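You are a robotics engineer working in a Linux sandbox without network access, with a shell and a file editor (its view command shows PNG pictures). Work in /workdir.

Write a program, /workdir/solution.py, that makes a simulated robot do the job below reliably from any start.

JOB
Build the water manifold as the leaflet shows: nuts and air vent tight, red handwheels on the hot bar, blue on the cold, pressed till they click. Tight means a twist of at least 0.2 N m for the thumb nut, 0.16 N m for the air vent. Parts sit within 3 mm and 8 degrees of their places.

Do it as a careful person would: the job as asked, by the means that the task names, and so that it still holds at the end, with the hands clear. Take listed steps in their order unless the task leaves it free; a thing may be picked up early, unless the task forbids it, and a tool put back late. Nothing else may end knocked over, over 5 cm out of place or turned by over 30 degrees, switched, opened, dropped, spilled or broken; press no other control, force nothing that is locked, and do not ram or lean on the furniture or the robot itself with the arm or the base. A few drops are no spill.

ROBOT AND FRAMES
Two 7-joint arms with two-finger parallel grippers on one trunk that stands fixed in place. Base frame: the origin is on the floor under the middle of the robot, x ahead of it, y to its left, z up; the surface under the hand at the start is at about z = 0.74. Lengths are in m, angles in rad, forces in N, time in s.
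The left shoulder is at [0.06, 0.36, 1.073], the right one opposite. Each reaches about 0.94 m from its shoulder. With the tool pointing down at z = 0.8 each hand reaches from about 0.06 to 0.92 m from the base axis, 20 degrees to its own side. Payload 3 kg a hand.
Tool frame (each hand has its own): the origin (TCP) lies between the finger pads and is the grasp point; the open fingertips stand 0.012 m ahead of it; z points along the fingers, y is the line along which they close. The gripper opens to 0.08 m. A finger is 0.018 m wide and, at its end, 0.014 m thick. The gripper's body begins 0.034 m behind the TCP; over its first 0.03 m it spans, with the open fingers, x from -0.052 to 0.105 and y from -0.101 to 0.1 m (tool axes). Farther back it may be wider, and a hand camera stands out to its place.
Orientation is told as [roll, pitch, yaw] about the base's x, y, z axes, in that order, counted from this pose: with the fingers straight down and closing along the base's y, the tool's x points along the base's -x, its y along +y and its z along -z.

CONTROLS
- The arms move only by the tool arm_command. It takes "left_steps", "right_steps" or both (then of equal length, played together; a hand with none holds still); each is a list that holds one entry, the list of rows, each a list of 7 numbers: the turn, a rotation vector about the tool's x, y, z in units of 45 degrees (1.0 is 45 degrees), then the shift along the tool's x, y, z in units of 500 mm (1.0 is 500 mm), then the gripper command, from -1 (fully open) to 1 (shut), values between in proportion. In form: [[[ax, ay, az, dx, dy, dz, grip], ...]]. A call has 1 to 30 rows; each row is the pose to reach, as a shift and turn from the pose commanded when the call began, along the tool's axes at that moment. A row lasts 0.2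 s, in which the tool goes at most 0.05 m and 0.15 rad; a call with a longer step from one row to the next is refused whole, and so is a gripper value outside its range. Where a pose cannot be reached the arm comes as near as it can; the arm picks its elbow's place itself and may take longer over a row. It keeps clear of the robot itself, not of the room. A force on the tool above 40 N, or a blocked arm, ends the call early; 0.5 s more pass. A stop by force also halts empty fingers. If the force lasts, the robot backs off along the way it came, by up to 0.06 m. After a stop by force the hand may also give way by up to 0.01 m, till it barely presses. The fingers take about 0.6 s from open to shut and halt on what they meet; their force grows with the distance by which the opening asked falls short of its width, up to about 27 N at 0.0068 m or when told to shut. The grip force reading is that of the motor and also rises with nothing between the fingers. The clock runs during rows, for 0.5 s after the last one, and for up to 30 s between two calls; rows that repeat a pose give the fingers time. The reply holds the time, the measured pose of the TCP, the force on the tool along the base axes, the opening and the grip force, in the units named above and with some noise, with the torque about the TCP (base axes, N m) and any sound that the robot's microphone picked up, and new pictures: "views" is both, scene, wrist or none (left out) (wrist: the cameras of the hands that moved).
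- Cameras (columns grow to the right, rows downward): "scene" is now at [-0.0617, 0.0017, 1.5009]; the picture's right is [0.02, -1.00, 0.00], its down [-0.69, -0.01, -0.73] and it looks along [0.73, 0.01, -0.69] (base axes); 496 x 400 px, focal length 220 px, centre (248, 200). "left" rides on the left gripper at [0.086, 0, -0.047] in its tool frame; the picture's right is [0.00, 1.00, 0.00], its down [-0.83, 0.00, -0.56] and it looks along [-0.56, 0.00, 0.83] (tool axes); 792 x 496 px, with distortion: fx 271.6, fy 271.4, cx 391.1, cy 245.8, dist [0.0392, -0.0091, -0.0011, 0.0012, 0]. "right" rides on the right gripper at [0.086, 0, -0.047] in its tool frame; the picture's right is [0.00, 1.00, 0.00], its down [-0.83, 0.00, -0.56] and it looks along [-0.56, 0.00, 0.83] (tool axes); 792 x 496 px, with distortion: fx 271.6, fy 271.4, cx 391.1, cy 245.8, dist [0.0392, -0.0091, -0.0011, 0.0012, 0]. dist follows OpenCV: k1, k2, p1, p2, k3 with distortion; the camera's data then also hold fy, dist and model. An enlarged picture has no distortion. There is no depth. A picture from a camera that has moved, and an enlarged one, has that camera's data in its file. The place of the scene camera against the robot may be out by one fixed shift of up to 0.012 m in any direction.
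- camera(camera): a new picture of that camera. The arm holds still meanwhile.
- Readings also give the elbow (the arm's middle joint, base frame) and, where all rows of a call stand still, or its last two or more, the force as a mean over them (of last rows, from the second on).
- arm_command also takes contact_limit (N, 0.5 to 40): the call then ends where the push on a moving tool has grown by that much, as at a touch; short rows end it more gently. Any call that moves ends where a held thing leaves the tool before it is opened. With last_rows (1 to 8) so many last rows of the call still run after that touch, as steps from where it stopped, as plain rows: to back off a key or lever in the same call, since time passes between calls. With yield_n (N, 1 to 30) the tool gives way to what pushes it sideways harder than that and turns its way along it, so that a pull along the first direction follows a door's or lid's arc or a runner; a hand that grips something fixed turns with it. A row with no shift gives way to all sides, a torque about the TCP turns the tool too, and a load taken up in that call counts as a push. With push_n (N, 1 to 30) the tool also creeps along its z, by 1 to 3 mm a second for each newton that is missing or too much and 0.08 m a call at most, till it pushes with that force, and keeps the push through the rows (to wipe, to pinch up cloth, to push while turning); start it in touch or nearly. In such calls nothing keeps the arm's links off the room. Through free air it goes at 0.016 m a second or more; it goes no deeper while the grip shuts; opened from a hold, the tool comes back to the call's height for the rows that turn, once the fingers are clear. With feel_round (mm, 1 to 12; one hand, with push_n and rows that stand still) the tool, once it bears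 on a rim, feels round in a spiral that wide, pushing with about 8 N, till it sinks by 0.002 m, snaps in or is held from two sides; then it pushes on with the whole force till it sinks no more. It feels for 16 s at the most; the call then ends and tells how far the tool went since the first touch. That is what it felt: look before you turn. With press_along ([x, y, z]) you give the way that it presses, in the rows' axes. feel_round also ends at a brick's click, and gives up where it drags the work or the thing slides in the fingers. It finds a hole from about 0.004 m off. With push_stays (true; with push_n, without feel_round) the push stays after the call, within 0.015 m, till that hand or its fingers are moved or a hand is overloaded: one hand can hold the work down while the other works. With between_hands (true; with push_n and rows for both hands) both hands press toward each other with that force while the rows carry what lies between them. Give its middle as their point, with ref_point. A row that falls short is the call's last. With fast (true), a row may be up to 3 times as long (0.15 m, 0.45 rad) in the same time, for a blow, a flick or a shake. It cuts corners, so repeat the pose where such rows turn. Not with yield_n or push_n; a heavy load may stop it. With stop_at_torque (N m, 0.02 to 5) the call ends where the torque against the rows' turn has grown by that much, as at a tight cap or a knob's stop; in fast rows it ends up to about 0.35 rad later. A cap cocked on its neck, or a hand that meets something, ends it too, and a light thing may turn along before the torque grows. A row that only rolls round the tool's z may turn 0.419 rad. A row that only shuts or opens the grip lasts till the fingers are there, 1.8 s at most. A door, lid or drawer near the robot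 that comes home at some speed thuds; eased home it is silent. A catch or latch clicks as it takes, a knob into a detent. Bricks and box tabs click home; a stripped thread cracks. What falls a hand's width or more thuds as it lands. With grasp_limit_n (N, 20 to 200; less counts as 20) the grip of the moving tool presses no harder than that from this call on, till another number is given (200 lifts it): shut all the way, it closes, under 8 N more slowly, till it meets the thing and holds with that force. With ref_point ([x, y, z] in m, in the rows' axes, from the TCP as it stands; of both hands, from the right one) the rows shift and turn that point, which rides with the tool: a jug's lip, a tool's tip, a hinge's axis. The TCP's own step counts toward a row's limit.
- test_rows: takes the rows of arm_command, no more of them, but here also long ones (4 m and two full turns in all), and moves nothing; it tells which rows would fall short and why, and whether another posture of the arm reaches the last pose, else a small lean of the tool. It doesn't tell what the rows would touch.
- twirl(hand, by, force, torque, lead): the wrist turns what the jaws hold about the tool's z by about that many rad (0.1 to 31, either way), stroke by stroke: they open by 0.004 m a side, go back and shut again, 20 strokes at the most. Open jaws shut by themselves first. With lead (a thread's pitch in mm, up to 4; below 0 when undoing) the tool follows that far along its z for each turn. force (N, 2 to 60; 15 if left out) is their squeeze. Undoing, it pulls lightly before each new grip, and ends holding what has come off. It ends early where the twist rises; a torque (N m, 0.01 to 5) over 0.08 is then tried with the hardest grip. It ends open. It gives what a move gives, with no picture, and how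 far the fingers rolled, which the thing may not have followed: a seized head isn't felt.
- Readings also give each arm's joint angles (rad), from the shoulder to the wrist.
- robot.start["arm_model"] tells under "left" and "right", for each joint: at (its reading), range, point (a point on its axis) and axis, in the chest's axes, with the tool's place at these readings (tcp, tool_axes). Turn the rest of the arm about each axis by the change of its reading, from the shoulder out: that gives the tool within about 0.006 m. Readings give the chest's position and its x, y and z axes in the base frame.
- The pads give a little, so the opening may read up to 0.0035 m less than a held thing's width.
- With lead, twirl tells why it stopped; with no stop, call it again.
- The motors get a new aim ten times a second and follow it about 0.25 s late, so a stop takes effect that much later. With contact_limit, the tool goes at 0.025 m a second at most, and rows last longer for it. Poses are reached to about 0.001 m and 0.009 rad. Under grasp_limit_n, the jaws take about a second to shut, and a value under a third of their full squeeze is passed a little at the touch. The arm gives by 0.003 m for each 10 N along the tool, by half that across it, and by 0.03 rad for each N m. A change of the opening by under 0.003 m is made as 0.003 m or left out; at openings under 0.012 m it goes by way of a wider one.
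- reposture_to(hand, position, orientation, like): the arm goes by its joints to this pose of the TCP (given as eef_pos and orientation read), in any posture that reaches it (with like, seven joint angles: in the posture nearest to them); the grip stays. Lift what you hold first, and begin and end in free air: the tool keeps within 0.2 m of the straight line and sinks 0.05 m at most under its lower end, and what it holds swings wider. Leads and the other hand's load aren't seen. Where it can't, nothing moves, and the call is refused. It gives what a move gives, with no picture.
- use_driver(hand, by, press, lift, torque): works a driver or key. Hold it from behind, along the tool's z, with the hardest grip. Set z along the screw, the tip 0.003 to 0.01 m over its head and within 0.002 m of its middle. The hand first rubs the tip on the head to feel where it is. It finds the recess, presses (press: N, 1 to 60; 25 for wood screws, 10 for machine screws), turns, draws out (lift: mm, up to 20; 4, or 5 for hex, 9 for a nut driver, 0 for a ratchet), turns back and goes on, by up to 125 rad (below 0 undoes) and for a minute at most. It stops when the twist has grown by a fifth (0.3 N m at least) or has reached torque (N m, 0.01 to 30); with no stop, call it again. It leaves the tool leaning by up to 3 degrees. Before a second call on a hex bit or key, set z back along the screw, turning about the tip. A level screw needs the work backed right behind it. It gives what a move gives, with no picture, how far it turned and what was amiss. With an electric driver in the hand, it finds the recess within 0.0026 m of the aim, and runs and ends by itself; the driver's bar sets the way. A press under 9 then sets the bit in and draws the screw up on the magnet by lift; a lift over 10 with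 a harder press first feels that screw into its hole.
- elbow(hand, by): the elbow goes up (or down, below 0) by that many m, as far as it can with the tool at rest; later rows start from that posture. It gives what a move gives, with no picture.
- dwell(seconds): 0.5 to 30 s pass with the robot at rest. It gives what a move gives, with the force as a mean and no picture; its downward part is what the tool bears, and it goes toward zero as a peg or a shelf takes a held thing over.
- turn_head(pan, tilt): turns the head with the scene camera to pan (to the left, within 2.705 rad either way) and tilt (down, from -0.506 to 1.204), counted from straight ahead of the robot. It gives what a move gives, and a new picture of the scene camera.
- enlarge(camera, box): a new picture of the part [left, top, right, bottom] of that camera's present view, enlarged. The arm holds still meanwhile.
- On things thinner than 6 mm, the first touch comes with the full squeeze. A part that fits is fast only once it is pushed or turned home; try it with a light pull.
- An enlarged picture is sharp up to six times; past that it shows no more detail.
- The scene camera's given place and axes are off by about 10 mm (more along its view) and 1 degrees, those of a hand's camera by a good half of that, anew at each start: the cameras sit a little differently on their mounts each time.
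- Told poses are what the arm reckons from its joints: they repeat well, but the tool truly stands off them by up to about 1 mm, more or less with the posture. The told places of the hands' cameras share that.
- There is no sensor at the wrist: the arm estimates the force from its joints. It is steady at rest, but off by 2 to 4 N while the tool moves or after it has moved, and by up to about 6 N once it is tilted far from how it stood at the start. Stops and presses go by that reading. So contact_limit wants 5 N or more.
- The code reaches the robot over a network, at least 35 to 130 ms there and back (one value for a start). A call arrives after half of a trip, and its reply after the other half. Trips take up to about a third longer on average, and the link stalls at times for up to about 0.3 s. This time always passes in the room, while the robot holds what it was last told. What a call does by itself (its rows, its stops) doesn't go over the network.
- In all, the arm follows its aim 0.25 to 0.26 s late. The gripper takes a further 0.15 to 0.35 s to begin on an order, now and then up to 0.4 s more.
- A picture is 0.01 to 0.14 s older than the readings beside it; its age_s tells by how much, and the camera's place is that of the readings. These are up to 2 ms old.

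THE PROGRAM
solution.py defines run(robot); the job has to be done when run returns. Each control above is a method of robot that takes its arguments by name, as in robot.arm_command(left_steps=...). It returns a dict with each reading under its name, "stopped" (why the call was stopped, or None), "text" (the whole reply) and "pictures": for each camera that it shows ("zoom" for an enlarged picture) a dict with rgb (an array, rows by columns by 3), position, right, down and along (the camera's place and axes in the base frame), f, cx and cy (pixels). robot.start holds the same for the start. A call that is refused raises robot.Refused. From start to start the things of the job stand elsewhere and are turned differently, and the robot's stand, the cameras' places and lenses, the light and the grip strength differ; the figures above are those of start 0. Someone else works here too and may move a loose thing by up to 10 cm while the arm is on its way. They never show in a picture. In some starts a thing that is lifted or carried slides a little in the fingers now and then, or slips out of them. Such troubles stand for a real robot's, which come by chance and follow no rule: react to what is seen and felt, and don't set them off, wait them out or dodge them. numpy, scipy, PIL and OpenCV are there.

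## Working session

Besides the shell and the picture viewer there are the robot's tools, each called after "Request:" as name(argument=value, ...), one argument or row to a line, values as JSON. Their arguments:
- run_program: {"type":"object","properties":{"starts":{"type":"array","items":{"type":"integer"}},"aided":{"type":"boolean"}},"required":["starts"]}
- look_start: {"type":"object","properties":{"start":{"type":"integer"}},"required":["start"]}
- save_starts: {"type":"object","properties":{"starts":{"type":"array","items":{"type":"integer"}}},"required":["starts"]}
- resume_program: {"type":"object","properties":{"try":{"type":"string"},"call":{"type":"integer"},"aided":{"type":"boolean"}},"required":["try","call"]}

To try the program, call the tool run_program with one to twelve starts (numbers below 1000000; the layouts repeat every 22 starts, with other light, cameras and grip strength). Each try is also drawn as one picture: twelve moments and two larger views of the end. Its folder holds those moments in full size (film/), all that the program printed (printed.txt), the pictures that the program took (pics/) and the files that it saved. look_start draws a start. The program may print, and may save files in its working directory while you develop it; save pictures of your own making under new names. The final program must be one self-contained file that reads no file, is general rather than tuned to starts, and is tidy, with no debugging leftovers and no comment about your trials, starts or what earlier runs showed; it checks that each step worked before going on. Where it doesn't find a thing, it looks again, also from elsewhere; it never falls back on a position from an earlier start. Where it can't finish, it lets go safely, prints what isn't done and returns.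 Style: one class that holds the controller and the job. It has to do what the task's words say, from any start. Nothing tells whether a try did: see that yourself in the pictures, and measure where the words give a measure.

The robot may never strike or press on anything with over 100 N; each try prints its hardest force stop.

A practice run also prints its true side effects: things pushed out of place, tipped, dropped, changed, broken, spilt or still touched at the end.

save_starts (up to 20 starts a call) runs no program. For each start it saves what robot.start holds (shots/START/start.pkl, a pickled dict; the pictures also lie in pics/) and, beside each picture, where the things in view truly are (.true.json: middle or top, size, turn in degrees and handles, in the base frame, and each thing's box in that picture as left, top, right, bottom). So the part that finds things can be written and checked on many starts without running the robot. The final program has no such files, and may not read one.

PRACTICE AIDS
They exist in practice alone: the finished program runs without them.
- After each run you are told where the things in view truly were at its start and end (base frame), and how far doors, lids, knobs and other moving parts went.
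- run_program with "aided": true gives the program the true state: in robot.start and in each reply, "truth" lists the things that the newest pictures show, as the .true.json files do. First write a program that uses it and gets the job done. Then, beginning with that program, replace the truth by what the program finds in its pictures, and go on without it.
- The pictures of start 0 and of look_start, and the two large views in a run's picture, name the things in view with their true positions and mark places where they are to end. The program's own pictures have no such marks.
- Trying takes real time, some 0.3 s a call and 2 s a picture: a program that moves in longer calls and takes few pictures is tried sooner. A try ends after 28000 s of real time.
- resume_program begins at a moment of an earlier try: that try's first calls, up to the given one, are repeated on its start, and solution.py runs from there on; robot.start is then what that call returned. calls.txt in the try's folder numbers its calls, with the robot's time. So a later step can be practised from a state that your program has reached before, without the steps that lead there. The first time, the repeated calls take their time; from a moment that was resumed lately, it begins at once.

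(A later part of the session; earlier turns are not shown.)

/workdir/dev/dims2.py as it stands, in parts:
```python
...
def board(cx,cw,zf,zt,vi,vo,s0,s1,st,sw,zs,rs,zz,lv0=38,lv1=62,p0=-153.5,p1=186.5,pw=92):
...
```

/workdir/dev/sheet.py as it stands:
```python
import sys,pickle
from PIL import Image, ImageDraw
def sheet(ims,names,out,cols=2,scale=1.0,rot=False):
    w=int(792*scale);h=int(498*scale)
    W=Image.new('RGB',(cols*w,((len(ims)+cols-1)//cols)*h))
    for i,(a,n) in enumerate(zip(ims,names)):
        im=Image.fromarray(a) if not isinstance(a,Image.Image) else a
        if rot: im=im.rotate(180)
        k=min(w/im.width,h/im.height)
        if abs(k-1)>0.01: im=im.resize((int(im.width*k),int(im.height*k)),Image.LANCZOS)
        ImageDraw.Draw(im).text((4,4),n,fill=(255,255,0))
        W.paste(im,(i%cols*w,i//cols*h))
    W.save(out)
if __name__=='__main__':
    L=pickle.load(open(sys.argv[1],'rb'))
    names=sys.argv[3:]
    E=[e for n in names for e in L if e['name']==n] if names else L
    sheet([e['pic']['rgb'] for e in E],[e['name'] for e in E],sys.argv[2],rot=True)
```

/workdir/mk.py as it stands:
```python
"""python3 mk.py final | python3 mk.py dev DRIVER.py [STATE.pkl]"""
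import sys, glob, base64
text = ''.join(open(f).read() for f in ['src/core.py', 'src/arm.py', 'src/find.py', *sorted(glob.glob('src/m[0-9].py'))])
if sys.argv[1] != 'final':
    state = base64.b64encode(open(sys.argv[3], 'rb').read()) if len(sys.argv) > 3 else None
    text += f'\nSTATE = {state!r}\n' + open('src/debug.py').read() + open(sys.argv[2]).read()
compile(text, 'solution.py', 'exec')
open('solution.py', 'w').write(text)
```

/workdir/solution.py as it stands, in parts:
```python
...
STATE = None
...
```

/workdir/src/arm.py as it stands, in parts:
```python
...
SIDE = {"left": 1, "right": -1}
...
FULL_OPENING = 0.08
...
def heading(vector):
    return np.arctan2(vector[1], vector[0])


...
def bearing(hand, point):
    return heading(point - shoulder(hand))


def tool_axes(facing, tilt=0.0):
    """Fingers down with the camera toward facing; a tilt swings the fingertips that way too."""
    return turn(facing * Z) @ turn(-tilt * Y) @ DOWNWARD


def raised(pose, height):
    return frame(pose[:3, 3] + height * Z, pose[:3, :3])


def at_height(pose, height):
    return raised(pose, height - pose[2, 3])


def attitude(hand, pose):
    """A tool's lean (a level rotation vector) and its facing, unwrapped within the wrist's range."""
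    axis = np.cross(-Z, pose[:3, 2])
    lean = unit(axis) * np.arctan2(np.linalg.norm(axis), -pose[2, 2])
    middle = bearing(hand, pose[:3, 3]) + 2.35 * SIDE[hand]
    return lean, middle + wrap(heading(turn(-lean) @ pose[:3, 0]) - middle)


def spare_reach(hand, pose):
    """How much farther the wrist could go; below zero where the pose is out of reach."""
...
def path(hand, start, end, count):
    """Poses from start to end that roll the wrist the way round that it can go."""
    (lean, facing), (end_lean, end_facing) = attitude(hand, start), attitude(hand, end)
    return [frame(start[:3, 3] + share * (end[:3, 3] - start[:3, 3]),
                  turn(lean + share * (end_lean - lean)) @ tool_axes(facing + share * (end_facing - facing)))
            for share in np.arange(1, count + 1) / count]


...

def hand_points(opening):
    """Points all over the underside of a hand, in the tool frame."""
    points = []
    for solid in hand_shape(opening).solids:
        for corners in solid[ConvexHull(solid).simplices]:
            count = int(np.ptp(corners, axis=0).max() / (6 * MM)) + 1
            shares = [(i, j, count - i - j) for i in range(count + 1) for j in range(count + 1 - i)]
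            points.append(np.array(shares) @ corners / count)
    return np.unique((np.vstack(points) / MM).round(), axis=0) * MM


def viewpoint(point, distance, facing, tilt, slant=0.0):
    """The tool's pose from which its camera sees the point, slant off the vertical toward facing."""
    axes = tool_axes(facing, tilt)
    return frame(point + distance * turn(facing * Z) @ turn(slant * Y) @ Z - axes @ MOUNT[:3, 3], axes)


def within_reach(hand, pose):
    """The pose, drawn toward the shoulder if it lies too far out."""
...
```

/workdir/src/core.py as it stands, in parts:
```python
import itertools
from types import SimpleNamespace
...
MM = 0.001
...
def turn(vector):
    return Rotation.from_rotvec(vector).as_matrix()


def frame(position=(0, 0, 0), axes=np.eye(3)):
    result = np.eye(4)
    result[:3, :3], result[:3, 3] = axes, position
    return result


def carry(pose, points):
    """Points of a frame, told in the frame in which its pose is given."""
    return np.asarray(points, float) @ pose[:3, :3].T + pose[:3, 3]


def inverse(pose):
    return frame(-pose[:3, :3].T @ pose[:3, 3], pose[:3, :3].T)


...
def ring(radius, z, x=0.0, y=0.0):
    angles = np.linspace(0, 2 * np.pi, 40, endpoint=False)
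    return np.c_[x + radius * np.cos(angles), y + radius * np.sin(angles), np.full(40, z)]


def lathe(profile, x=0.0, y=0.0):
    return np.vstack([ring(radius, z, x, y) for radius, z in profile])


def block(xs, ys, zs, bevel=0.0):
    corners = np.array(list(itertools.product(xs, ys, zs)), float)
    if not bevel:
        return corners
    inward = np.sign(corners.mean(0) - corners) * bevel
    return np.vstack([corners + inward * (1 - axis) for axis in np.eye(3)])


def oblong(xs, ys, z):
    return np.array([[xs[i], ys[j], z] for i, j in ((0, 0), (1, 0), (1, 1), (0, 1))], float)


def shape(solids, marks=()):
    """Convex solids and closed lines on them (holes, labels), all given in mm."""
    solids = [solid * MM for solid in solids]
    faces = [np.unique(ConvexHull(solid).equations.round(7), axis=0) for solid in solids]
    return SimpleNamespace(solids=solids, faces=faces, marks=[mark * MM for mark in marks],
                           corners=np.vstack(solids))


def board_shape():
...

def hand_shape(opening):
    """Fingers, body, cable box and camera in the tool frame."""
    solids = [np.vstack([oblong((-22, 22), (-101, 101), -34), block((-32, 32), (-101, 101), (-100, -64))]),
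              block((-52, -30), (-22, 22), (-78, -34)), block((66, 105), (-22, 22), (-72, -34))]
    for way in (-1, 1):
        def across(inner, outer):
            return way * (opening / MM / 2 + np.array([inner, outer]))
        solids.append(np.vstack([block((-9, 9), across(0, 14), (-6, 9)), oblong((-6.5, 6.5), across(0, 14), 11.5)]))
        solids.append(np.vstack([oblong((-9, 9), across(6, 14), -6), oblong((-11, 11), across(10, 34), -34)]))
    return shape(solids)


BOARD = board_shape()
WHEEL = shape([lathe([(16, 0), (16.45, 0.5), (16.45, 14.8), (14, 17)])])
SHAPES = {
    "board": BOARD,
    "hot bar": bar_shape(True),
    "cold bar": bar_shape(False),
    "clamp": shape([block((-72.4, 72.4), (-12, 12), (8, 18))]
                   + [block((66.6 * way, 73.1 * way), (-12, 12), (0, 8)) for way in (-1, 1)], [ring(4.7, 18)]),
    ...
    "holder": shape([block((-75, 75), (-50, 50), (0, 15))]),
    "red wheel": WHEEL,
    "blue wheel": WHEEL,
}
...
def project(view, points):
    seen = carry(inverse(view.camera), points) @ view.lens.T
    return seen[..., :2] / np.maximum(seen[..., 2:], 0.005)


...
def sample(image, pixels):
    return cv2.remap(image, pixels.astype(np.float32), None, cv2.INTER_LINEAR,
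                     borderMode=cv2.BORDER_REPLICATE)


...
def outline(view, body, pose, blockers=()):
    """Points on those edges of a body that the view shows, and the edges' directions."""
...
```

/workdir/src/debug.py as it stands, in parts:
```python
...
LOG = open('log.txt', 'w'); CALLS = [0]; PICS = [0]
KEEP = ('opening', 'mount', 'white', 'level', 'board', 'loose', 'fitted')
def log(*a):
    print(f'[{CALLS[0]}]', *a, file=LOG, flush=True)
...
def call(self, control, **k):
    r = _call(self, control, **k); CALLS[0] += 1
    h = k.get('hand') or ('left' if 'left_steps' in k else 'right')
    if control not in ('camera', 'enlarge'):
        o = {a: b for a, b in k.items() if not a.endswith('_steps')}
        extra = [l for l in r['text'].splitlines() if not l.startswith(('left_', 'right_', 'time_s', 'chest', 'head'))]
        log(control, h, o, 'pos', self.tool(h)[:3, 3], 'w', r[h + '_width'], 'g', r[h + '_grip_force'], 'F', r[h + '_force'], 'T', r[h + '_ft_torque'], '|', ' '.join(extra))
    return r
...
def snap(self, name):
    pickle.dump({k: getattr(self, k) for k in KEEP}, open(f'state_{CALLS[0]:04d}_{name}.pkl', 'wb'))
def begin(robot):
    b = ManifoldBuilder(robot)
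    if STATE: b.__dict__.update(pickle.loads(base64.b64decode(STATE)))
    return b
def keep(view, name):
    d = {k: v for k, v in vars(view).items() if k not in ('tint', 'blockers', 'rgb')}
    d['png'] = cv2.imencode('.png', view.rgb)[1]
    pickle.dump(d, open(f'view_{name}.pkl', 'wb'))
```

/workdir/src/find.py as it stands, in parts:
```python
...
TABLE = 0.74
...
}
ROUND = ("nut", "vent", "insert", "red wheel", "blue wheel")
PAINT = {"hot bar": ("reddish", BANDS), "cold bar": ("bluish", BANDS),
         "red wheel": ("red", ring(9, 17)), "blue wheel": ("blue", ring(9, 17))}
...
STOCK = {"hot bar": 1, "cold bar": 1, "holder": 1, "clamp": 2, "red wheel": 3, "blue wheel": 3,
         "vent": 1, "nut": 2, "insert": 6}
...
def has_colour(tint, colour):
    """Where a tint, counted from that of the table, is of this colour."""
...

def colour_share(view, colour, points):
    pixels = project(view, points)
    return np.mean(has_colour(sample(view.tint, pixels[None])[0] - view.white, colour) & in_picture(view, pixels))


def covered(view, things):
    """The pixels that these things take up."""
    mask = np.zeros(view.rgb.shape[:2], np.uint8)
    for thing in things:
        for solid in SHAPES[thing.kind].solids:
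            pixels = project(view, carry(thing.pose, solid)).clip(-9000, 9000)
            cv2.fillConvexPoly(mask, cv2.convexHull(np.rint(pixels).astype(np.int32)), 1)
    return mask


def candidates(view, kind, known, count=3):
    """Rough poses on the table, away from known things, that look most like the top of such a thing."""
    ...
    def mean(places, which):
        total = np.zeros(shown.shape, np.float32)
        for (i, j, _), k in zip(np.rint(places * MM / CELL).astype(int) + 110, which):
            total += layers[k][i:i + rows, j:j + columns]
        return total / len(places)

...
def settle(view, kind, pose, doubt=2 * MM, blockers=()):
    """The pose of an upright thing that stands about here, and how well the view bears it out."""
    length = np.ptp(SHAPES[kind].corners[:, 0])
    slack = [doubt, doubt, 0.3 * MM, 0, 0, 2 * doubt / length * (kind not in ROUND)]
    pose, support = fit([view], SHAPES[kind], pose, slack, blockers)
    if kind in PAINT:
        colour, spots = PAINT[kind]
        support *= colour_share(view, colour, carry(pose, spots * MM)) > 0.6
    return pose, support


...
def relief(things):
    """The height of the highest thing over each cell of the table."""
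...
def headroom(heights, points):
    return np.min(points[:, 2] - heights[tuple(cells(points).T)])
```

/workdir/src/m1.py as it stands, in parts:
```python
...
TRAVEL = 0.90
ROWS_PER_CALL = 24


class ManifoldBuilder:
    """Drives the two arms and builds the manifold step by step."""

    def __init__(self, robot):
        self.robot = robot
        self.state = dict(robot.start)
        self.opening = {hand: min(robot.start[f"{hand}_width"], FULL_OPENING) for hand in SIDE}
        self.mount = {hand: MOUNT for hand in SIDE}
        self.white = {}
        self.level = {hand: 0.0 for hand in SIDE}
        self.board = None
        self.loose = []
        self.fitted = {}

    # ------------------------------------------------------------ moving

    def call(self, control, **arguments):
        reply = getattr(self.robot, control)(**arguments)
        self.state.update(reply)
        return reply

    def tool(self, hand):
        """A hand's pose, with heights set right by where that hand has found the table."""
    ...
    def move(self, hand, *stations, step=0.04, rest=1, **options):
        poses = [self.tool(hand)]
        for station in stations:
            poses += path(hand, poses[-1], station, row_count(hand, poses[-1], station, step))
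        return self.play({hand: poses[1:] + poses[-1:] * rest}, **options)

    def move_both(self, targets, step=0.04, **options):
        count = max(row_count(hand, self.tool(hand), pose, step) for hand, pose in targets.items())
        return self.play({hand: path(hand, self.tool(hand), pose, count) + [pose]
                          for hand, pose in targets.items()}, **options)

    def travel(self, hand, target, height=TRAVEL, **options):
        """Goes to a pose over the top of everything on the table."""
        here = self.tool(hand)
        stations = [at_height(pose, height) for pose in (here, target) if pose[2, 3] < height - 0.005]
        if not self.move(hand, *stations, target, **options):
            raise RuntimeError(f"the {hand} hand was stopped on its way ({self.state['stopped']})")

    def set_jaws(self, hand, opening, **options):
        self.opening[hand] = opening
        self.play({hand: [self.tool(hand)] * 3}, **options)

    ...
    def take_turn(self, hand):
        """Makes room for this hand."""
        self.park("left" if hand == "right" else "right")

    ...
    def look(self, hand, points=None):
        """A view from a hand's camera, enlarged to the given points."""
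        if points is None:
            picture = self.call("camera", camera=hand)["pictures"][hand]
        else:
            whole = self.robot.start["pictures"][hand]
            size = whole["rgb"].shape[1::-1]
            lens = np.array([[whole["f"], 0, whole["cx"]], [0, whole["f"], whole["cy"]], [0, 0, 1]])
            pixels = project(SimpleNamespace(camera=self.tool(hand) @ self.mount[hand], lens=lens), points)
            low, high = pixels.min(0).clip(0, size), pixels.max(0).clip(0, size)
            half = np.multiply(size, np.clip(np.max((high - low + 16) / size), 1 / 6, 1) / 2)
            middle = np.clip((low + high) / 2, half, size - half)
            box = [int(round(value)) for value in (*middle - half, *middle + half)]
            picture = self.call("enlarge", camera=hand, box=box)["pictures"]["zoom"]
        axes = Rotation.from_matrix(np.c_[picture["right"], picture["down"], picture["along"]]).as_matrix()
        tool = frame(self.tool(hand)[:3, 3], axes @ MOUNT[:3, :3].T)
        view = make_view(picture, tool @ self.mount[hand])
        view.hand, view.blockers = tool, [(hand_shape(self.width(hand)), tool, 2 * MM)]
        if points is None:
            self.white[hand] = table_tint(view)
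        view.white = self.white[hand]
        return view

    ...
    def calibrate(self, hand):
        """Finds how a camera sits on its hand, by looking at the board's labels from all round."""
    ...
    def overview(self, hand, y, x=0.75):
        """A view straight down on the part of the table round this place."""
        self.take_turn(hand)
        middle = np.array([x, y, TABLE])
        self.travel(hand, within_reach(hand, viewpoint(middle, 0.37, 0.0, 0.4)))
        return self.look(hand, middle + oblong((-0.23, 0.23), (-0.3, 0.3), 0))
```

```bash
cd /workdir && python3 - <<'E'
s=open('src/core.py').read()
s=s.replace('''    "red wheel": WHEEL,
''','''    "stud": shape([lathe([(3.9, 60), (3.9, 82), (3, 83)])]),
    "port": shape([lathe([(13.3, 53.8), (13.3, 67.4), (12.8, 67.9)])], [ring(9.6, 67.9)]),
    "nipple": shape([lathe([(5.8, 53.8), (5.8, 65), (4.8, 66)])]),
    "red wheel": WHEEL,
''')
open('src/core.py','w').write(s)
s=open('src/find.py').read()
s=s.replace('ROUND = ("nut", "vent", "insert", "red wheel", "blue wheel")','ROUND = ("nut", "vent", "insert", "red wheel", "blue wheel", "stud", "port", "nipple")')
open('src/find.py','w').write(s)
s=open('src/m1.py').read()
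s=s.replace('''ROWS_PER_CALL = 24
''','''ROWS_PER_CALL = 24

# Where the TCP goes on each kind of part (mm), the width held there, and the opening to come down with.
GRIPS = {"hot bar": ((20.5, 0, 22), 32, 54), "cold bar": ((20.5, 0, 22), 32, 54), "clamp": ((0, 0, 15.5), 24, 42),
         "nut": ((0, 0, 15.5), 27, 42), "vent": ((0, 0, 32), 28, 44), "insert": ((0, 0, 27.5), 22.6, 35),
         "red wheel": ((0, 0, 15), 33, 47), "blue wheel": ((0, 0, 15), 33, 47)}


def task(name, kind, seat, host, host_height=0, angle=0.0):
    """A part's place on the board (mm), and the feature there that takes it."""
    return SimpleNamespace(name=name, kind=kind, seat=frame(np.multiply(seat, MM), turn(angle * Z)), host=host,
                           host_pose=frame(np.array([*seat[:2], host_height]) * MM))


STUDS = {"left": -105, "right": 105}
PORTS = [(bar, colour, place, x, y) for bar, colour, y in (("hot", "red", 50), ("cold", "blue", -50))
         for place, x in (("left", -60), ("middle", 0), ("right", 60))]
TASKS = [task("hot bar", "hot bar", (0, 50, 22), "board"), task("cold bar", "cold bar", (0, -50, 22), "board"),
         *(task(f"{side} clamp", "clamp", (x, 0, 46), "stud", angle=np.pi / 2) for side, x in STUDS.items()),
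         *(task(f"{side} nut", "nut", (x, 0, 64), "stud") for side, x in STUDS.items()),
         task("air vent", "vent", (150, 50, 54), "nipple"),
         *(task(f"{place} {bar} insert", "insert", (x, y, 55), "port") for bar, _, place, x, y in PORTS),
         *(task(f"{place} {colour} handwheel", f"{colour} wheel", (x, y, 85), "insert", 55)
           for _, colour, place, x, y in PORTS)]
''')
s=s.replace("self.fitted = {}","self.done = []")
open('src/m1.py','w').write(s)
s=open('src/debug.py').read()
open('src/debug.py','w').write(s.replace("'fitted'","'done'"))
E
cat > src/m2.py <<'E'

    def assembly(self):
        return [SimpleNamespace(kind="board", pose=self.board),
                *(SimpleNamespace(kind=job.kind, pose=self.board @ job.seat) for job in self.done)]

    def survey(self, hand, y=None):
        """Finds anew the loose things on a hand's side of the table."""
        y = {"left": 0.37, "right": -0.28}[hand] if y is None else y
        view = self.overview(hand, y)
        wanted = {kind: count - sum(job.kind == kind for job in self.done) for kind, count in STOCK.items()}
        found = spot_things(view, wanted, self.assembly())
        for thing in self.loose:
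            elsewhere = abs(thing.pose[1, 3] - y) > 0.25 and all(gap(thing, other) > 0.02 for other in found)
            if elsewhere and sum(other.kind == thing.kind for other in found) < wanted[thing.kind]:
                found.append(thing)
        self.loose = found

    def inspect(self, hand, kind, pose, tool, blockers=(), doubt=2 * MM):
        """Looks straight down on a thing, with the hand turned as in the given tool pose."""
        corners = carry(pose, SHAPES[kind].corners)
        top = np.r_[corners.mean(0)[:2], corners[:, 2].max()]
        lean, facing = attitude(hand, tool)
        distance = max(0.15, 0.7 * np.ptp(SHAPES[kind].corners[:, 0]))
        spot = viewpoint(top, distance, facing, lean @ turn(facing * Z) @ -Y, 0.05 if kind in ROUND else 0.35)
        self.travel(hand, within_reach(hand, at_height(spot, max(spot[2, 3], TRAVEL))))
        return self.measure(hand, kind, pose, blockers, doubt)

    def measure(self, hand, kind, pose, blockers=(), doubt=2 * MM):
        """The pose of a thing that should stand about here, or None if the camera doesn't show it."""
        corners = carry(pose, SHAPES[kind].corners)
        view = self.look(hand, np.vstack([corners + 3 * doubt * way for way in (X, -X, Y, -Y)]))
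        pose, support = settle(view, kind, pose, doubt, blockers)
        return pose if support > 0.45 else None

    # ------------------------------------------------------------ planning

    def grasps(self, hand, kind, pose, tilt, heights):
        """Tool poses with this tilt that hold a part there, in reach and clear of other things; the best first."""
        point, _, opening = GRIPS[kind]
        point, points = carry(pose, np.multiply(point, MM)), hand_points(opening * MM)
        if kind in ROUND:
            facings = bearing(hand, point) + SIDE[hand] * np.arange(-0.3, 5, 0.3)
        else:
            facings = heading(pose[:3, 0]) + np.array([0, np.pi])
        options = []
        for facing in facings:
            axes = tool_axes(facing, tilt)
            tool = frame(point - 0.008 * np.sin(tilt) * turn(facing * Z) @ X, axes)
            room = headroom(heights, carry(tool, points))
            if spare_reach(hand, tool) > 0 and room > MM:
                aside = min(headroom(heights, carry(tool, points) + 4 * MM * way) for way in (X, -X, Y, -Y))
                roll = SIDE[hand] * (attitude(hand, tool)[1] - bearing(hand, point))
                options.append((abs(roll - 0.3) + 10 * (aside < MM), tool))
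        return [tool for _, tool in sorted(options, key=lambda option: option[0])]

    def route(self, thing, goal, tilts, heights):
        """A hand that can take a thing to the goal, with its poses at both ends; None if neither can."""
        around = relief(self.assembly() + [other for other in self.loose if other is not thing])
        for tilt, hand in itertools.product(tilts, sorted(SIDE, key=lambda hand: -SIDE[hand] * thing.pose[1, 3])):
            for start in self.grasps(hand, thing.kind, thing.pose, tilt, around)[:2]:
                for end in self.grasps(hand, thing.kind, goal, tilt, heights):
                    hold = inverse(start) @ thing.pose
                    if not thing.kind.endswith("bar") or (end @ hold)[:3, 0] @ goal[:3, 0] > 0:
                        return SimpleNamespace(thing=thing, hand=hand, start=start, end=end)
        return None

    # ------------------------------------------------------------ handling

    def pick(self, route):
        """Takes up a thing; gives its pose in the tool's frame."""
        hand, thing = route.hand, route.thing
        _, width, opening = GRIPS[thing.kind]
        self.take_turn(hand)
        self.opening[hand] = FULL_OPENING
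        pose = self.inspect(hand, thing.kind, thing.pose, route.start)
        if pose is None:
            raise RuntimeError(f"the {thing.kind} is not where it was")
        pose = at_height(pose, thing.pose[2, 3])
        grasp = pose @ inverse(thing.pose) @ route.start
        self.opening[hand] = opening * MM
        self.travel(hand, raised(grasp, 0.035))
        if self.measure(hand, thing.kind, pose) is None:
            raise RuntimeError(f"the {thing.kind} has been moved")
        if not self.move(hand, grasp, step=0.005, contact_limit=10):
            raise RuntimeError(f"the fingers met something on the way down to the {thing.kind}")
        self.set_jaws(hand, 0.0)
        if not -5 * MM < self.width(hand) - width * MM < 2 * MM:
            raise RuntimeError(f"the {thing.kind} is not between the fingers")
        hold = inverse(self.tool(hand)) @ pose
        self.loose.remove(thing)
        self.lift(hand)
        return self.check_hold(hand, thing.kind, hold)

    def lift(self, hand):
        here = self.tool(hand)
        if not self.move(hand, raised(here, 0.02), step=0.007, rest=0):
            raise RuntimeError(f"the {hand} hand was stopped while lifting ({self.state['stopped']})")
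        self.travel(hand, at_height(here, max(TRAVEL, here[2, 3] + 0.02)))

    def check_hold(self, hand, kind, hold):
        """Where a part now sits between the fingers."""
        pose = self.tool(hand) @ hold
        view = self.look(hand, carry(pose, 1.3 * SHAPES[kind].corners))
        pose, support = fit([view], SHAPES[kind], view.hand @ hold, [1.5 * MM, 0.3 * MM, MM, 0, 0.02, 0],
                            pivot=view.hand)
        seen = inverse(view.hand) @ pose
        log("hold", kind, (seen - hold)[:3, 3] * 1e3, Rotation.from_matrix((seen @ inverse(hold))[:3, :3]).as_rotvec(), support)
        return hold

    def lower(self, hand, target, limit=10):
        """Comes down till something bears the load; gives the height left over the target."""
        self.move(hand, raised(target, -0.004), step=0.002, rest=0, contact_limit=limit)
        return self.tool(hand)[2, 3] - target[2, 3]

    def release(self, hand, kind):
        self.set_jaws(hand, GRIPS[kind][2] * MM)
        self.lift(hand)

    def draw_board_near(self):
        """Draws the board by its studs to where both hands reach all over it."""
        studs = {hand: carry(self.board, (x * MM, 0, 0.075)) for hand, x in STUDS.items()}
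        if max(stud[0] for stud in studs.values()) < 0.715:
            return
        hooks = {}
        for hand, stud in studs.items():
            axes = tool_axes(SIDE[hand] * np.pi / 2)
            leaning = (frame(stud, turn(-lean * Y) @ axes) for lean in (0, 0.1, 0.2, 0.3, 0.4))
            hooks[hand] = next(pose for pose in leaning if spare_reach(hand, pose) > 0.005)
            self.opening[hand] = 0.03
        self.move_both({hand: at_height(pose, TRAVEL) for hand, pose in hooks.items()})
        if self.move_both(hooks, step=0.005, contact_limit=10):
            drawn = {hand: frame((0.70 - 0.011, *pose[1:3, 3]), pose[:3, :3]) for hand, pose in hooks.items()}
            self.move_both(drawn, step=0.006)
            self.move_both({hand: frame(0.008 * X) @ self.tool(hand) for hand in SIDE})
        self.move_both({hand: at_height(self.tool(hand), TRAVEL) for hand in SIDE})

    def find_board(self, hand):
        self.opening[hand] = FULL_OPENING
        view = self.overview(hand, self.board[1, 3], 0.72)
        blockers = [(SHAPES[job.kind], job.seat) for job in self.done]
        trials = [settle(view, "board", pose, blockers=[(body, pose @ seat, MM) for body, seat in blockers])
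                  for pose in [self.board, *candidates(view, "board", [])]]
        pose, support = max(trials, key=lambda trial: trial[1])
        log("board", pose[:3, 3], heading(pose[:3, 0]), [round(float(t[1]), 2) for t in trials])
        if support < 0.5:
            raise RuntimeError("the mounting board is not to be seen")
        self.board = at_height(pose, TABLE)
E
cat >> src/find.py <<'E'


def gap(thing, other):
    return np.linalg.norm((thing.pose - other.pose)[:2, 3])
E
sed -i 's/^def hand_points/@functools.lru_cache\ndef hand_points/' src/arm.py && sed -i 's/^import itertools/import functools\nimport itertools/' src/core.py
cat >> src/debug.py <<'E'
_settle = settle; QUIET = [0]
def settle(view, kind, pose, *a, **k):
    p, s = _settle(view, kind, pose, *a, **k)
    if not QUIET[0]: log('  settle', kind, p[:3, 3], 'd', ((p - pose)[:3, 3] * 1e3).round(2), 'yaw', round(heading(p[:3, 0]), 4), 'sup', round(float(s), 2))
    return p, s
_fit = fit
def fit(views, body, pose, slack, blockers=(), pivot=None):
    p, s = _fit(views, body, pose, slack, blockers, pivot)
    if not QUIET[0]:
        im = views[0].rgb.copy()
        for q in project(views[0], outline(views[0], body, p, blockers)[0][::4]): cv2.circle(im, tuple((q * 8).astype(int)), 6, (0, 255, 0), -1, cv2.LINE_AA, 3)
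        PICS[0] += 1; cv2.imwrite(f'fit_{CALLS[0]:04d}_{PICS[0]}.jpg', im[..., ::-1])
    return p, s
_spot = spot_things
def spot_things(view, wanted, known):
    QUIET[0] = 1; f = _spot(view, wanted, known); QUIET[0] = 0
    keep(view, f'{CALLS[0]:04d}')
    log('  spotted', [(t.kind, *t.pose[:2, 3].round(3).tolist()) for t in f]); return f
E
cat > dev/d_bars.py <<'E'
def run(robot):
    b = begin(robot)
    for h in SIDE: b.calibrate(h)
    b.draw_board_near(); b.find_board('right')
    for h in ('right','left'): b.survey(h)
    snap(b, 'ready')
    for job in TASKS[:4]:
        thing = [t for t in b.loose if t.kind == job.kind][0]
        goal = b.board @ job.seat
        r = b.route(thing, goal, [0, 0.15], relief(b.assembly()))
        h = r.hand; b.take_turn(h)
        hp = b.board @ (job.host_pose if job.host != 'board' else np.eye(4))
        blockers = [(SHAPES[t.kind], t.pose, MM) for t in b.assembly()[1:]]
        if job.host == 'board': seen = b.inspect(h, job.host, hp, r.end, blockers)
        hold = b.pick(r)
        b.call('dwell', seconds=1)
        if job.host != 'board': seen = b.inspect(h, job.host, hp, r.end, blockers + [])
        end = at_height(seen, hp[2, 3]) @ inverse(hp) @ r.end
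        b.travel(h, raised(end, 0.042))
        b.check_hold(h, job.kind, hold)
        b.measure(h, job.host, hp, blockers + [(SHAPES[job.kind], b.tool(h) @ hold, MM)])
        b.move(h, raised(end, 0.042))
        print(job.name, 'left', round(b.lower(h, end) * 1e3, 1))
        b.release(h, job.kind); b.done.append(job)
        b.measure(h, job.kind, b.board @ job.seat)
        snap(b, job.name.replace(' ', '_'))
E
python3 mk.py dev dev/d_bars.py
```

```text
(no output)
```

Request:
run_program(
  starts=[2],
)

```text
start 2: the program crashed; ended at 76 s after 50 calls; force stops 0; side effects: none; picture: runs/011_start2/film.png
truly, at the start (base frame, m): manifold mounting board middle [0.794, 0.047, 0.782], turned -89.0 degrees; hot manifold bar middle [0.769, 0.282, 0.763], turned 6.0 degrees; valve insert middle [0.804, 0.47, 0.763], turned -91.0 degrees; valve insert middle [0.803, 0.42, 0.763], turned -91.0 degrees; valve insert middle [0.803, 0.37, 0.763], turned -91.0 degrees; cold manifold bar middle [0.821, -0.182, 0.763], turned -2.0 degrees; valve insert middle [0.854, 0.47, 0.763], turned -91.0 degrees; valve insert middle [0.853, 0.42, 0.763], turned -91.0 degrees; valve insert middle [0.853, 0.37, 0.763], turned -91.0 degrees; clamp bar middle [0.71, 0.465, 0.749], turned -2.0 degrees; clamp bar middle [0.632, 0.457, 0.749], turned 9.0 degrees; red handwheel middle [0.813, -0.264, 0.748], turned -98.0 degrees; red handwheel middle [0.759, -0.331, 0.748], turned -92.0 degrees; red handwheel middle [0.876, -0.265, 0.748], turned -101.0 degrees; blue handwheel middle [0.754, -0.249, 0.748], turned -75.0 degrees; blue handwheel middle [0.829, -0.328, 0.748], turned -78.0 degrees
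truly, at the end (base frame, m): manifold mounting board middle [0.704, 0.048, 0.782], turned -89.0 degrees; hot manifold bar middle [0.769, 0.282, 0.763], turned 6.0 degrees; valve insert middle [0.804, 0.47, 0.763], turned -91.0 degrees; valve insert middle [0.803, 0.42, 0.763], turned -91.0 degrees; valve insert middle [0.803, 0.37, 0.763], turned -91.0 degrees; cold manifold bar middle [0.821, -0.182, 0.763], turned -2.0 degrees; valve insert middle [0.854, 0.47, 0.763], turned -91.0 degrees; valve insert middle [0.853, 0.42, 0.763], turned -91.0 degrees; valve insert middle [0.853, 0.37, 0.763], turned -91.0 degrees; clamp bar middle [0.71, 0.465, 0.749], turned -2.0 degrees; clamp bar middle [0.632, 0.457, 0.749], turned 9.0 degrees; red handwheel middle [0.813, -0.264, 0.748], turned -98.0 degrees; red handwheel middle [0.759, -0.331, 0.748], turned -92.0 degrees; red handwheel middle [0.876, -0.265, 0.748], turned -101.0 degrees; blue handwheel middle [0.754, -0.249, 0.748], turned -75.0 degrees; blue handwheel middle [0.829, -0.328, 0.748], turned -78.0 degrees
Traceback (most recent call last):
  File "solution.py", line 987, in run
    b.draw_board_near(); b.find_board('right')
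                         ~~~~~~~~~~~~^^^^^^^^^
  File "solution.py", line 936, in find_board
    raise RuntimeError("the mounting board is not to be seen")
RuntimeError: the mounting board is not to be seen
```

```bash
cd /workdir
cat > dev/js.py <<'E'
import sys; sys.path.insert(0,'dev')
from sheet import *
F=sys.argv[1:]; n=len(F)
cols=2 if n<=4 else 3 if n<=9 else 4
sheet([Image.open(f).convert('RGB') for f in F],[f.split('/')[-1] for f in F],'v/a.png',cols=cols,scale={2:.8,3:.6,4:.48}[cols])
E
tail -n 16 runs/011_start2/log.txt | cut -c1-260; python3 dev/js.py runs/011_start2/fit_*
```

```text
[35] arm_command right {} pos [0.7299 0.0683 0.9305] w 0.0801 g 0.0 F [1.7, 0.5, -1.3] T [-0.28, 0.22, 0.02] | right joints allow a turn about the tool's z of: [4.014, -1.92]
[37] arm_command right {} pos [0.713  0.065  0.9002] w 0.0801 g 0.0 F [-0.9, 0.1, -1.7] T [-0.1, -0.14, 0.06] | right joints allow a turn about the tool's z of: [4.712, -1.396]
[39] arm_command right {} pos [0.7412 0.0644 0.9697] w 0.0801 g 0.0 F [-0.4, 0.6, -1.4] T [-0.21, -0.03, -0.13] | right joints allow a turn about the tool's z of: [4.887, -1.571]
[41] arm_command right {} pos [0.7273 0.0357 0.8999] w 0.0801 g 0.2 F [0.3, 0.1, -0.7] T [-0.2, -0.03, 0.02] | right joints allow a turn about the tool's z of: [5.585, -1.222]
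[43] arm_command left {} pos [0.7915 0.1698 0.9007] w 0.0303 g 0.0 F [0.2, -0.3, -0.4] T [0.06, 0.19, 0.12] | left joints allow a turn about the tool's z of: [2.618, -3.491] right joints allow a turn about the tool's z of: [3.316, -2.793]
[44] arm_command left {'contact_limit': 10} pos [0.7908 0.1694 0.8156] w 0.0303 g 0.1 F [0.0, -1.4, -0.2] T [0.26, 0.05, -0.09] | left joints allow a turn about the tool's z of: [2.618, -3.491] right joints allow a turn about the tool's z of: [3.316, -2.793]
[45] arm_command left {} pos [0.6913 0.1692 0.8154] w 0.0308 g 2.5 F [6.2, -0.2, 1.4] T [0.21, 0.26, 0.1] | left joints allow a turn about the tool's z of: [2.967, -3.84] right joints allow a turn about the tool's z of: [3.665, -3.142]
[46] arm_command left {} pos [0.6967 0.169  0.814 ] w 0.0303 g 0.0 F [-0.3, 1.1, -0.3] T [-0.06, 0.12, 0.02] | left joints allow a turn about the tool's z of: [2.967, -3.84] right joints allow a turn about the tool's z of: [3.491, -2.967]
[47] arm_command left {} pos [0.6966 0.1694 0.8998] w 0.0303 g 0.0 F [-0.1, 0.5, -2.1] T [-0.01, 0.18, -0.08] | left joints allow a turn about the tool's z of: [2.967, -3.316] right joints allow a turn about the tool's z of: [3.491, -2.967]
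[48] arm_command left {} pos [0.5602 0.4996 1.0007] w 0.0303 g 0.0 F [-0.7, -0.8, 1.2] T [0.22, 0.09, 0.05] | left joints allow a turn about the tool's z of: [1.745, -3.84]
[49] arm_command right {} pos [0.6596 0.0641 1.034 ] w 0.0801 g 0.1 F [-0.2, -0.6, -1.5] T [0.01, -0.11, 0.01] | right joints allow a turn about the tool's z of: [5.061, -1.571]
[50]   settle board [0.793  0.0643 0.74  ] d [0. 0. 0.] yaw -1.5497 sup 0.0
[50]   settle board [0.702 0.066 0.74 ] d [0. 0. 0.] yaw -1.56 sup 0.0
[50]   settle board [0.704 0.04  0.74 ] d [0. 0. 0.] yaw -1.56 sup 0.0
[50]   settle board [0.656 0.064 0.74 ] d [0. 0. 0.] yaw -1.58 sup 0.0
[50] board [0.793  0.0643 0.74  ] -1.549665255358315 [0.0, 0.0, 0.0, 0.0]
```

View /workdir/v/a.png

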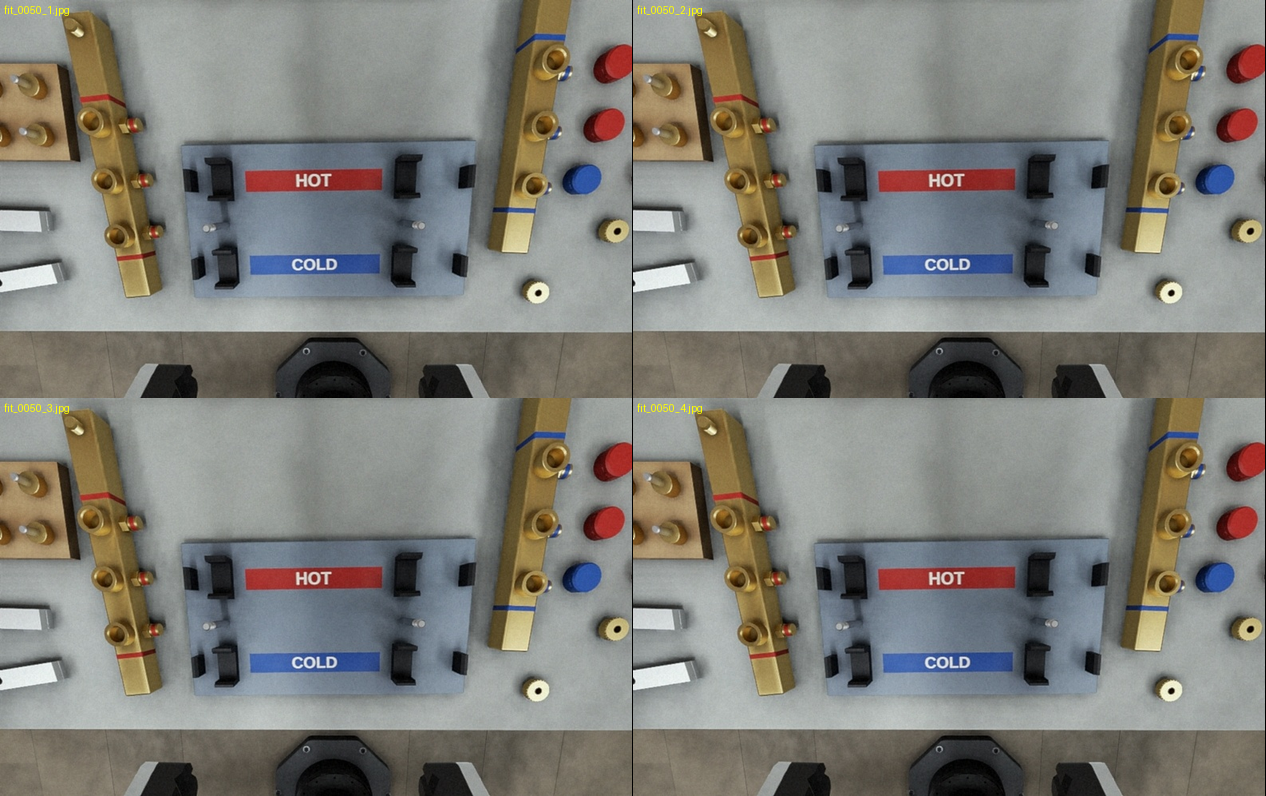

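```bash
cd /workdir && python3 - <<'E'
s=open('src/core.py').read()
a=s.index('def hand_shape'); b=s.index('BOARD = board_shape()')
s=s[:a]+'''def fingers_shape(opening):
    solids = []
    for way in (-1, 1):
        pad, shank, root = (way * (opening / MM / 2 + np.array(span)) for span in ((0, 14), (6, 14), (10, 34)))
        solids.append(np.vstack([block((-9, 9), pad, (-6, 9)), oblong((-6.5, 6.5), pad, 11.5)]))
        solids.append(np.vstack([oblong((-9, 9), shank, -6), oblong((-11, 11), root, -34)]))
    return shape(solids)


# The gripper's body, cable box and camera, in the tool frame.
PALM = shape([np.vstack([oblong((-22, 22), (-101, 101), -34), block((-32, 32), (-101, 101), (-100, -64))]),
              block((-52, -30), (-22, 22), (-78, -34)), block((66, 105), (-22, 22), (-72, -34))])
'''+s[b:]
s=s.replace('BOARD = board_shape()\n','').replace('"board": BOARD','"board": board_shape()')
open('src/core.py','w').write(s)
s=open('src/arm.py').read()
s=s.replace("hand_shape(opening).solids","PALM.solids + fingers_shape(opening).solids")
open('src/arm.py','w').write(s)
s=open('src/m1.py').read()
s=s.replace("hand_shape(","fingers_shape(")
open('src/m1.py','w').write(s)
s=open('src/debug.py').read()
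s=s.replace("'chest', 'head'","'chest', 'head', 'left joints', 'right joints'")
open('src/debug.py','w').write(s)
E
python3 mk.py dev dev/d_bars.py
```

```text
(no output)
```

Request:
run_program(
  starts=[2],
)

```text
start 2: the program crashed; ended at 98 s after 59 calls; force stops 0; side effects: none; picture: runs/012_start2/film.png
truly, at the start (base frame, m): manifold mounting board middle [0.794, 0.047, 0.782], turned -89.0 degrees; hot manifold bar middle [0.769, 0.282, 0.763], turned 6.0 degrees; valve insert middle [0.804, 0.47, 0.763], turned -91.0 degrees; valve insert middle [0.803, 0.42, 0.763], turned -91.0 degrees; valve insert middle [0.803, 0.37, 0.763], turned -91.0 degrees; cold manifold bar middle [0.821, -0.182, 0.763], turned -2.0 degrees; valve insert middle [0.854, 0.47, 0.763], turned -91.0 degrees; valve insert middle [0.853, 0.42, 0.763], turned -91.0 degrees; valve insert middle [0.853, 0.37, 0.763], turned -91.0 degrees; clamp bar middle [0.71, 0.465, 0.749], turned -2.0 degrees; clamp bar middle [0.632, 0.457, 0.749], turned 9.0 degrees; red handwheel middle [0.813, -0.264, 0.748], turned -98.0 degrees; red handwheel middle [0.759, -0.331, 0.748], turned -92.0 degrees; red handwheel middle [0.876, -0.265, 0.748], turned -101.0 degrees; blue handwheel middle [0.754, -0.249, 0.748], turned -75.0 degrees; blue handwheel middle [0.829, -0.328, 0.748], turned -78.0 degrees
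truly, at the end (base frame, m): manifold mounting board middle [0.705, 0.046, 0.782], turned -89.0 degrees; hot manifold bar middle [0.769, 0.282, 0.763], turned 6.0 degrees; valve insert middle [0.804, 0.47, 0.763], turned -91.0 degrees; valve insert middle [0.803, 0.42, 0.763], turned -91.0 degrees; valve insert middle [0.803, 0.37, 0.763], turned -91.0 degrees; cold manifold bar middle [0.821, -0.182, 0.763], turned -2.0 degrees; valve insert middle [0.854, 0.47, 0.763], turned -91.0 degrees; valve insert middle [0.853, 0.42, 0.763], turned -91.0 degrees; valve insert middle [0.853, 0.37, 0.763], turned -91.0 degrees; clamp bar middle [0.71, 0.465, 0.749], turned -2.0 degrees; clamp bar middle [0.632, 0.457, 0.749], turned 9.0 degrees; red handwheel middle [0.813, -0.264, 0.748], turned -98.0 degrees; red handwheel middle [0.759, -0.331, 0.748], turned -92.0 degrees; red handwheel middle [0.876, -0.265, 0.748], turned -101.0 degrees; blue handwheel middle [0.754, -0.249, 0.748], turned -75.0 degrees; blue handwheel middle [0.829, -0.328, 0.748], turned -78.0 degrees
Traceback (most recent call last):
  File "solution.py", line 997, in run
    hold = b.pick(r)
  File "solution.py", line 866, in pick
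    raise RuntimeError(f"the {thing.kind} is not where it was")
RuntimeError: the hot bar is not where it was
```

```bash
cd /workdir && tail -n 12 runs/012_start2/log.txt | cut -c1-200; python3 dev/js.py $(ls runs/012_start2/fit_* | tail -n 2); ls runs/012_start2
```

```text
[50]   settle board [0.7026 0.1286 0.7398] d [ 0.62 -1.41 -0.16] yaw -1.5619 sup 0.35
[50]   settle board [0.7039 0.0382 0.7398] d [-0.13  0.18 -0.18] yaw -1.5546 sup 0.37
[50] board [0.7037 0.0636 0.7398] -1.5565688589137077 [0.2, 0.83, 0.35, 0.37]
[51] arm_command right {} pos [ 0.6891 -0.28    1.0335] w 0.0801 g 0.1 F [-0.4, 0.5, -0.6] T [-0.12, 0.09, -0.02] | 
[52]   spotted [('cold bar', 0.805, -0.171), ('red wheel', 0.813, -0.263), ('red wheel', 0.759, -0.33), ('red wheel', 0.876, -0.264), ('blue wheel', 0.829, -0.327), ('blue wheel', 0.754, -0.248), ('bl
[53] arm_command right {} pos [ 0.5605 -0.5006  1.0003] w 0.0801 g 0.1 F [1.0, 0.2, 0.3] T [-0.07, -0.01, 0.03] | 
[54] arm_command left {} pos [0.6892 0.3698 1.0325] w 0.0303 g 0.1 F [1.3, -0.4, -1.4] T [-0.04, 0.12, 0.09] | 
[55]   spotted [('hot bar', 0.752, 0.289), ('holder', 0.829, 0.42), ('clamp', 0.709, 0.465), ('clamp', 0.632, 0.457), ('insert', 0.853, 0.37), ('insert', 0.802, 0.371), ('insert', 0.853, 0.42), ('inse
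[56] arm_command left {} pos [0.7031 0.0569 0.9999] w 0.0303 g 0.0 F [-0.1, 0.2, 0.7] T [0.02, 0.24, 0.03] | 
[57]   settle board [0.7045 0.0633 0.7397] d [ 0.83 -0.33 -0.34] yaw -1.5551 sup 0.85
[58] arm_command left {} pos [0.7901 0.2861 0.9372] w 0.0796 g 0.1 F [1.2, 1.0, 1.3] T [0.18, 0.22, -0.02] | 
[59]   settle hot bar [0.7516 0.2897 0.7397] d [-0.38  0.23 -0.08] yaw 0.1004 sup 0.0
calls.txt
film
film.png
fit_0050_1.jpg
fit_0050_2.jpg
fit_0050_3.jpg
fit_0050_4.jpg
fit_0057_5.jpg
fit_0059_6.jpg
log.txt
pics
printed.txt
solution.py
state_0055_ready.pkl
view_0052.pkl
view_0055.pkl
```

View /workdir/v/a.png

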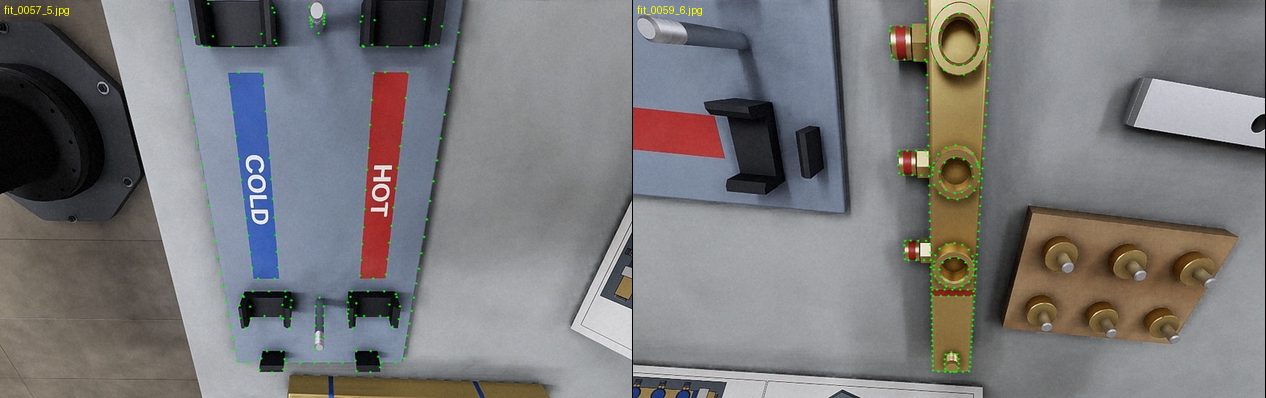

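```bash
cd /workdir && python3 - <<'E'
s=open('src/find.py').read()
s=s.replace('''    pose, support = fit([view], SHAPES[kind], pose, slack, blockers)
    if kind in PAINT:
        colour, spots = PAINT[kind]
        support *= colour_share(view, colour, carry(pose, spots * MM)) > 0.6
    return pose, support
''','''    return fit([view], SHAPES[kind], pose, slack, blockers)
''')
s=s.replace('''            pose, support = max(trials, key''','''            trials = [trial for trial in trials if has_paint(view, kind, trial[0])]
            pose, support = max(trials, key''')
a=s.index('def colour_share'); b=s.index('def covered')
s=s[:a]+'''def has_paint(view, kind, pose):
    """Whether a thing shows the colour that tells it from its like."""
    if kind not in PAINT:
        return True
    colour, spots = PAINT[kind]
    tint = sample(view.tint, project(view, carry(pose, spots * MM))[None]) - view.white
    return has_colour(tint, colour).mean() > 0.6


'''+s[b:]
open('src/find.py','w').write(s)
s=open('src/m2.py').read()
s=s.replace("0.05 if kind in ROUND else 0.35","0.05 if kind in ROUND else 0.45")
open('src/m2.py','w').write(s)
s=open('src/m1.py').read()
s=s.replace('''whole = self.robot.start["pictures"][hand]''','''whole = self.pictures[hand]''')
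s=s.replace('''            picture = self.call("camera", camera=hand)["pictures"][hand]''','''            picture = self.pictures[hand] = self.call("camera", camera=hand)["pictures"][hand]''')
s=s.replace('''        self.white = {}
''','''        self.pictures, self.white = {}, {}
''')
open('src/m1.py','w').write(s)
s=open('src/debug.py').read()
s=s.replace('''pickle.dump({k: getattr(self, k) for k in KEEP}''','''pickle.dump(dict({k: getattr(self, k) for k in KEEP}, calls=CALLS[0], pictures={h: dict(f=p['f'], cx=p['cx'], cy=p['cy']) for h, p in self.pictures.items()})''')
s=s.replace('''    if STATE: b.__dict__.update(pickle.loads(base64.b64decode(STATE)))
''','''    if STATE:
        b.__dict__.update(pickle.loads(base64.b64decode(STATE))); CALLS[0] = b.calls
        for p in b.pictures.values(): p['rgb'] = np.zeros((496, 792, 3), np.uint8)
''')
open('src/debug.py','w').write(s)
import pickle
st=pickle.load(open('runs/012_start2/state_0055_ready.pkl','rb')); d=pickle.load(open('shots/2/start.pkl','rb'))
st.update(calls=55,pictures={h:{k:d['pictures'][h][k] for k in('f','cx','cy')} for h in('left','right')})
pickle.dump(st,open('runs/012_start2/state_0055_ready.pkl','wb'))
s=open('dev/d_bars.py').read()
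a=s.index("    for h in SIDE"); b=s.index("    for job in")
open('dev/d_bars.py','w').write(s[:a]+s[b:])
E
python3 mk.py dev dev/d_bars.py runs/012_start2/state_0055_ready.pkl; sed -n '53,57p' runs/012_start2/calls.txt | cut -c1-150
```

```text
53 84.7 s arm_command
54 88.2 s arm_command
55 88.3 s enlarge
56 94.3 s arm_command
57 94.4 s enlarge
```

Request:
resume_program(
  try="012_start2",
  call=55,
)

```text
start 2: the program crashed; ended at 196 s after 69 calls; force stops 0; side effects: none; picture: runs/013_start2/film.png
truly, at the start (base frame, m): manifold mounting board middle [0.794, 0.047, 0.782], turned -89.0 degrees; hot manifold bar middle [0.769, 0.282, 0.763], turned 6.0 degrees; valve insert middle [0.804, 0.47, 0.763], turned -91.0 degrees; valve insert middle [0.803, 0.42, 0.763], turned -91.0 degrees; valve insert middle [0.803, 0.37, 0.763], turned -91.0 degrees; cold manifold bar middle [0.821, -0.182, 0.763], turned -2.0 degrees; valve insert middle [0.854, 0.47, 0.763], turned -91.0 degrees; valve insert middle [0.853, 0.42, 0.763], turned -91.0 degrees; valve insert middle [0.853, 0.37, 0.763], turned -91.0 degrees; clamp bar middle [0.71, 0.465, 0.749], turned -2.0 degrees; clamp bar middle [0.632, 0.457, 0.749], turned 9.0 degrees; red handwheel middle [0.813, -0.264, 0.748], turned -98.0 degrees; red handwheel middle [0.759, -0.331, 0.748], turned -92.0 degrees; red handwheel middle [0.876, -0.265, 0.748], turned -101.0 degrees; blue handwheel middle [0.754, -0.249, 0.748], turned -75.0 degrees; blue handwheel middle [0.829, -0.328, 0.748], turned -78.0 degrees
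truly, at the end (base frame, m): manifold mounting board middle [0.705, 0.047, 0.782], turned -89.0 degrees; hot manifold bar middle [0.746, 0.047, 0.787], turned -89.0 degrees; valve insert middle [0.804, 0.47, 0.763], turned -91.0 degrees; valve insert middle [0.803, 0.42, 0.763], turned -91.0 degrees; valve insert middle [0.803, 0.37, 0.763], turned -91.0 degrees; cold manifold bar middle [0.645, 0.046, 0.787], turned -89.0 degrees; valve insert middle [0.854, 0.47, 0.763], turned -91.0 degrees; valve insert middle [0.853, 0.42, 0.763], turned -91.0 degrees; valve insert middle [0.853, 0.37, 0.763], turned -91.0 degrees; clamp bar middle [0.702, 0.168, 0.797], turned -89.0 degrees; clamp bar middle [0.681, 0.442, 0.749], turned 10.0 degrees; red handwheel middle [0.813, -0.264, 0.748], turned -98.0 degrees; red handwheel middle [0.759, -0.331, 0.748], turned -92.0 degrees; red handwheel middle [0.876, -0.265, 0.748], turned -101.0 degrees; blue handwheel middle [0.754, -0.249, 0.748], turned -75.0 degrees; blue handwheel middle [0.829, -0.328, 0.748], turned -78.0 degrees
hot bar left 1.5
cold bar left 1.7
left clamp left 1.6
Traceback (most recent call last):
  File "solution.py", line 996, in run
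    hold = b.pick(r)
  File "solution.py", line 873, in pick
    raise RuntimeError(f"the {thing.kind} has been moved")
RuntimeError: the clamp has been moved
```

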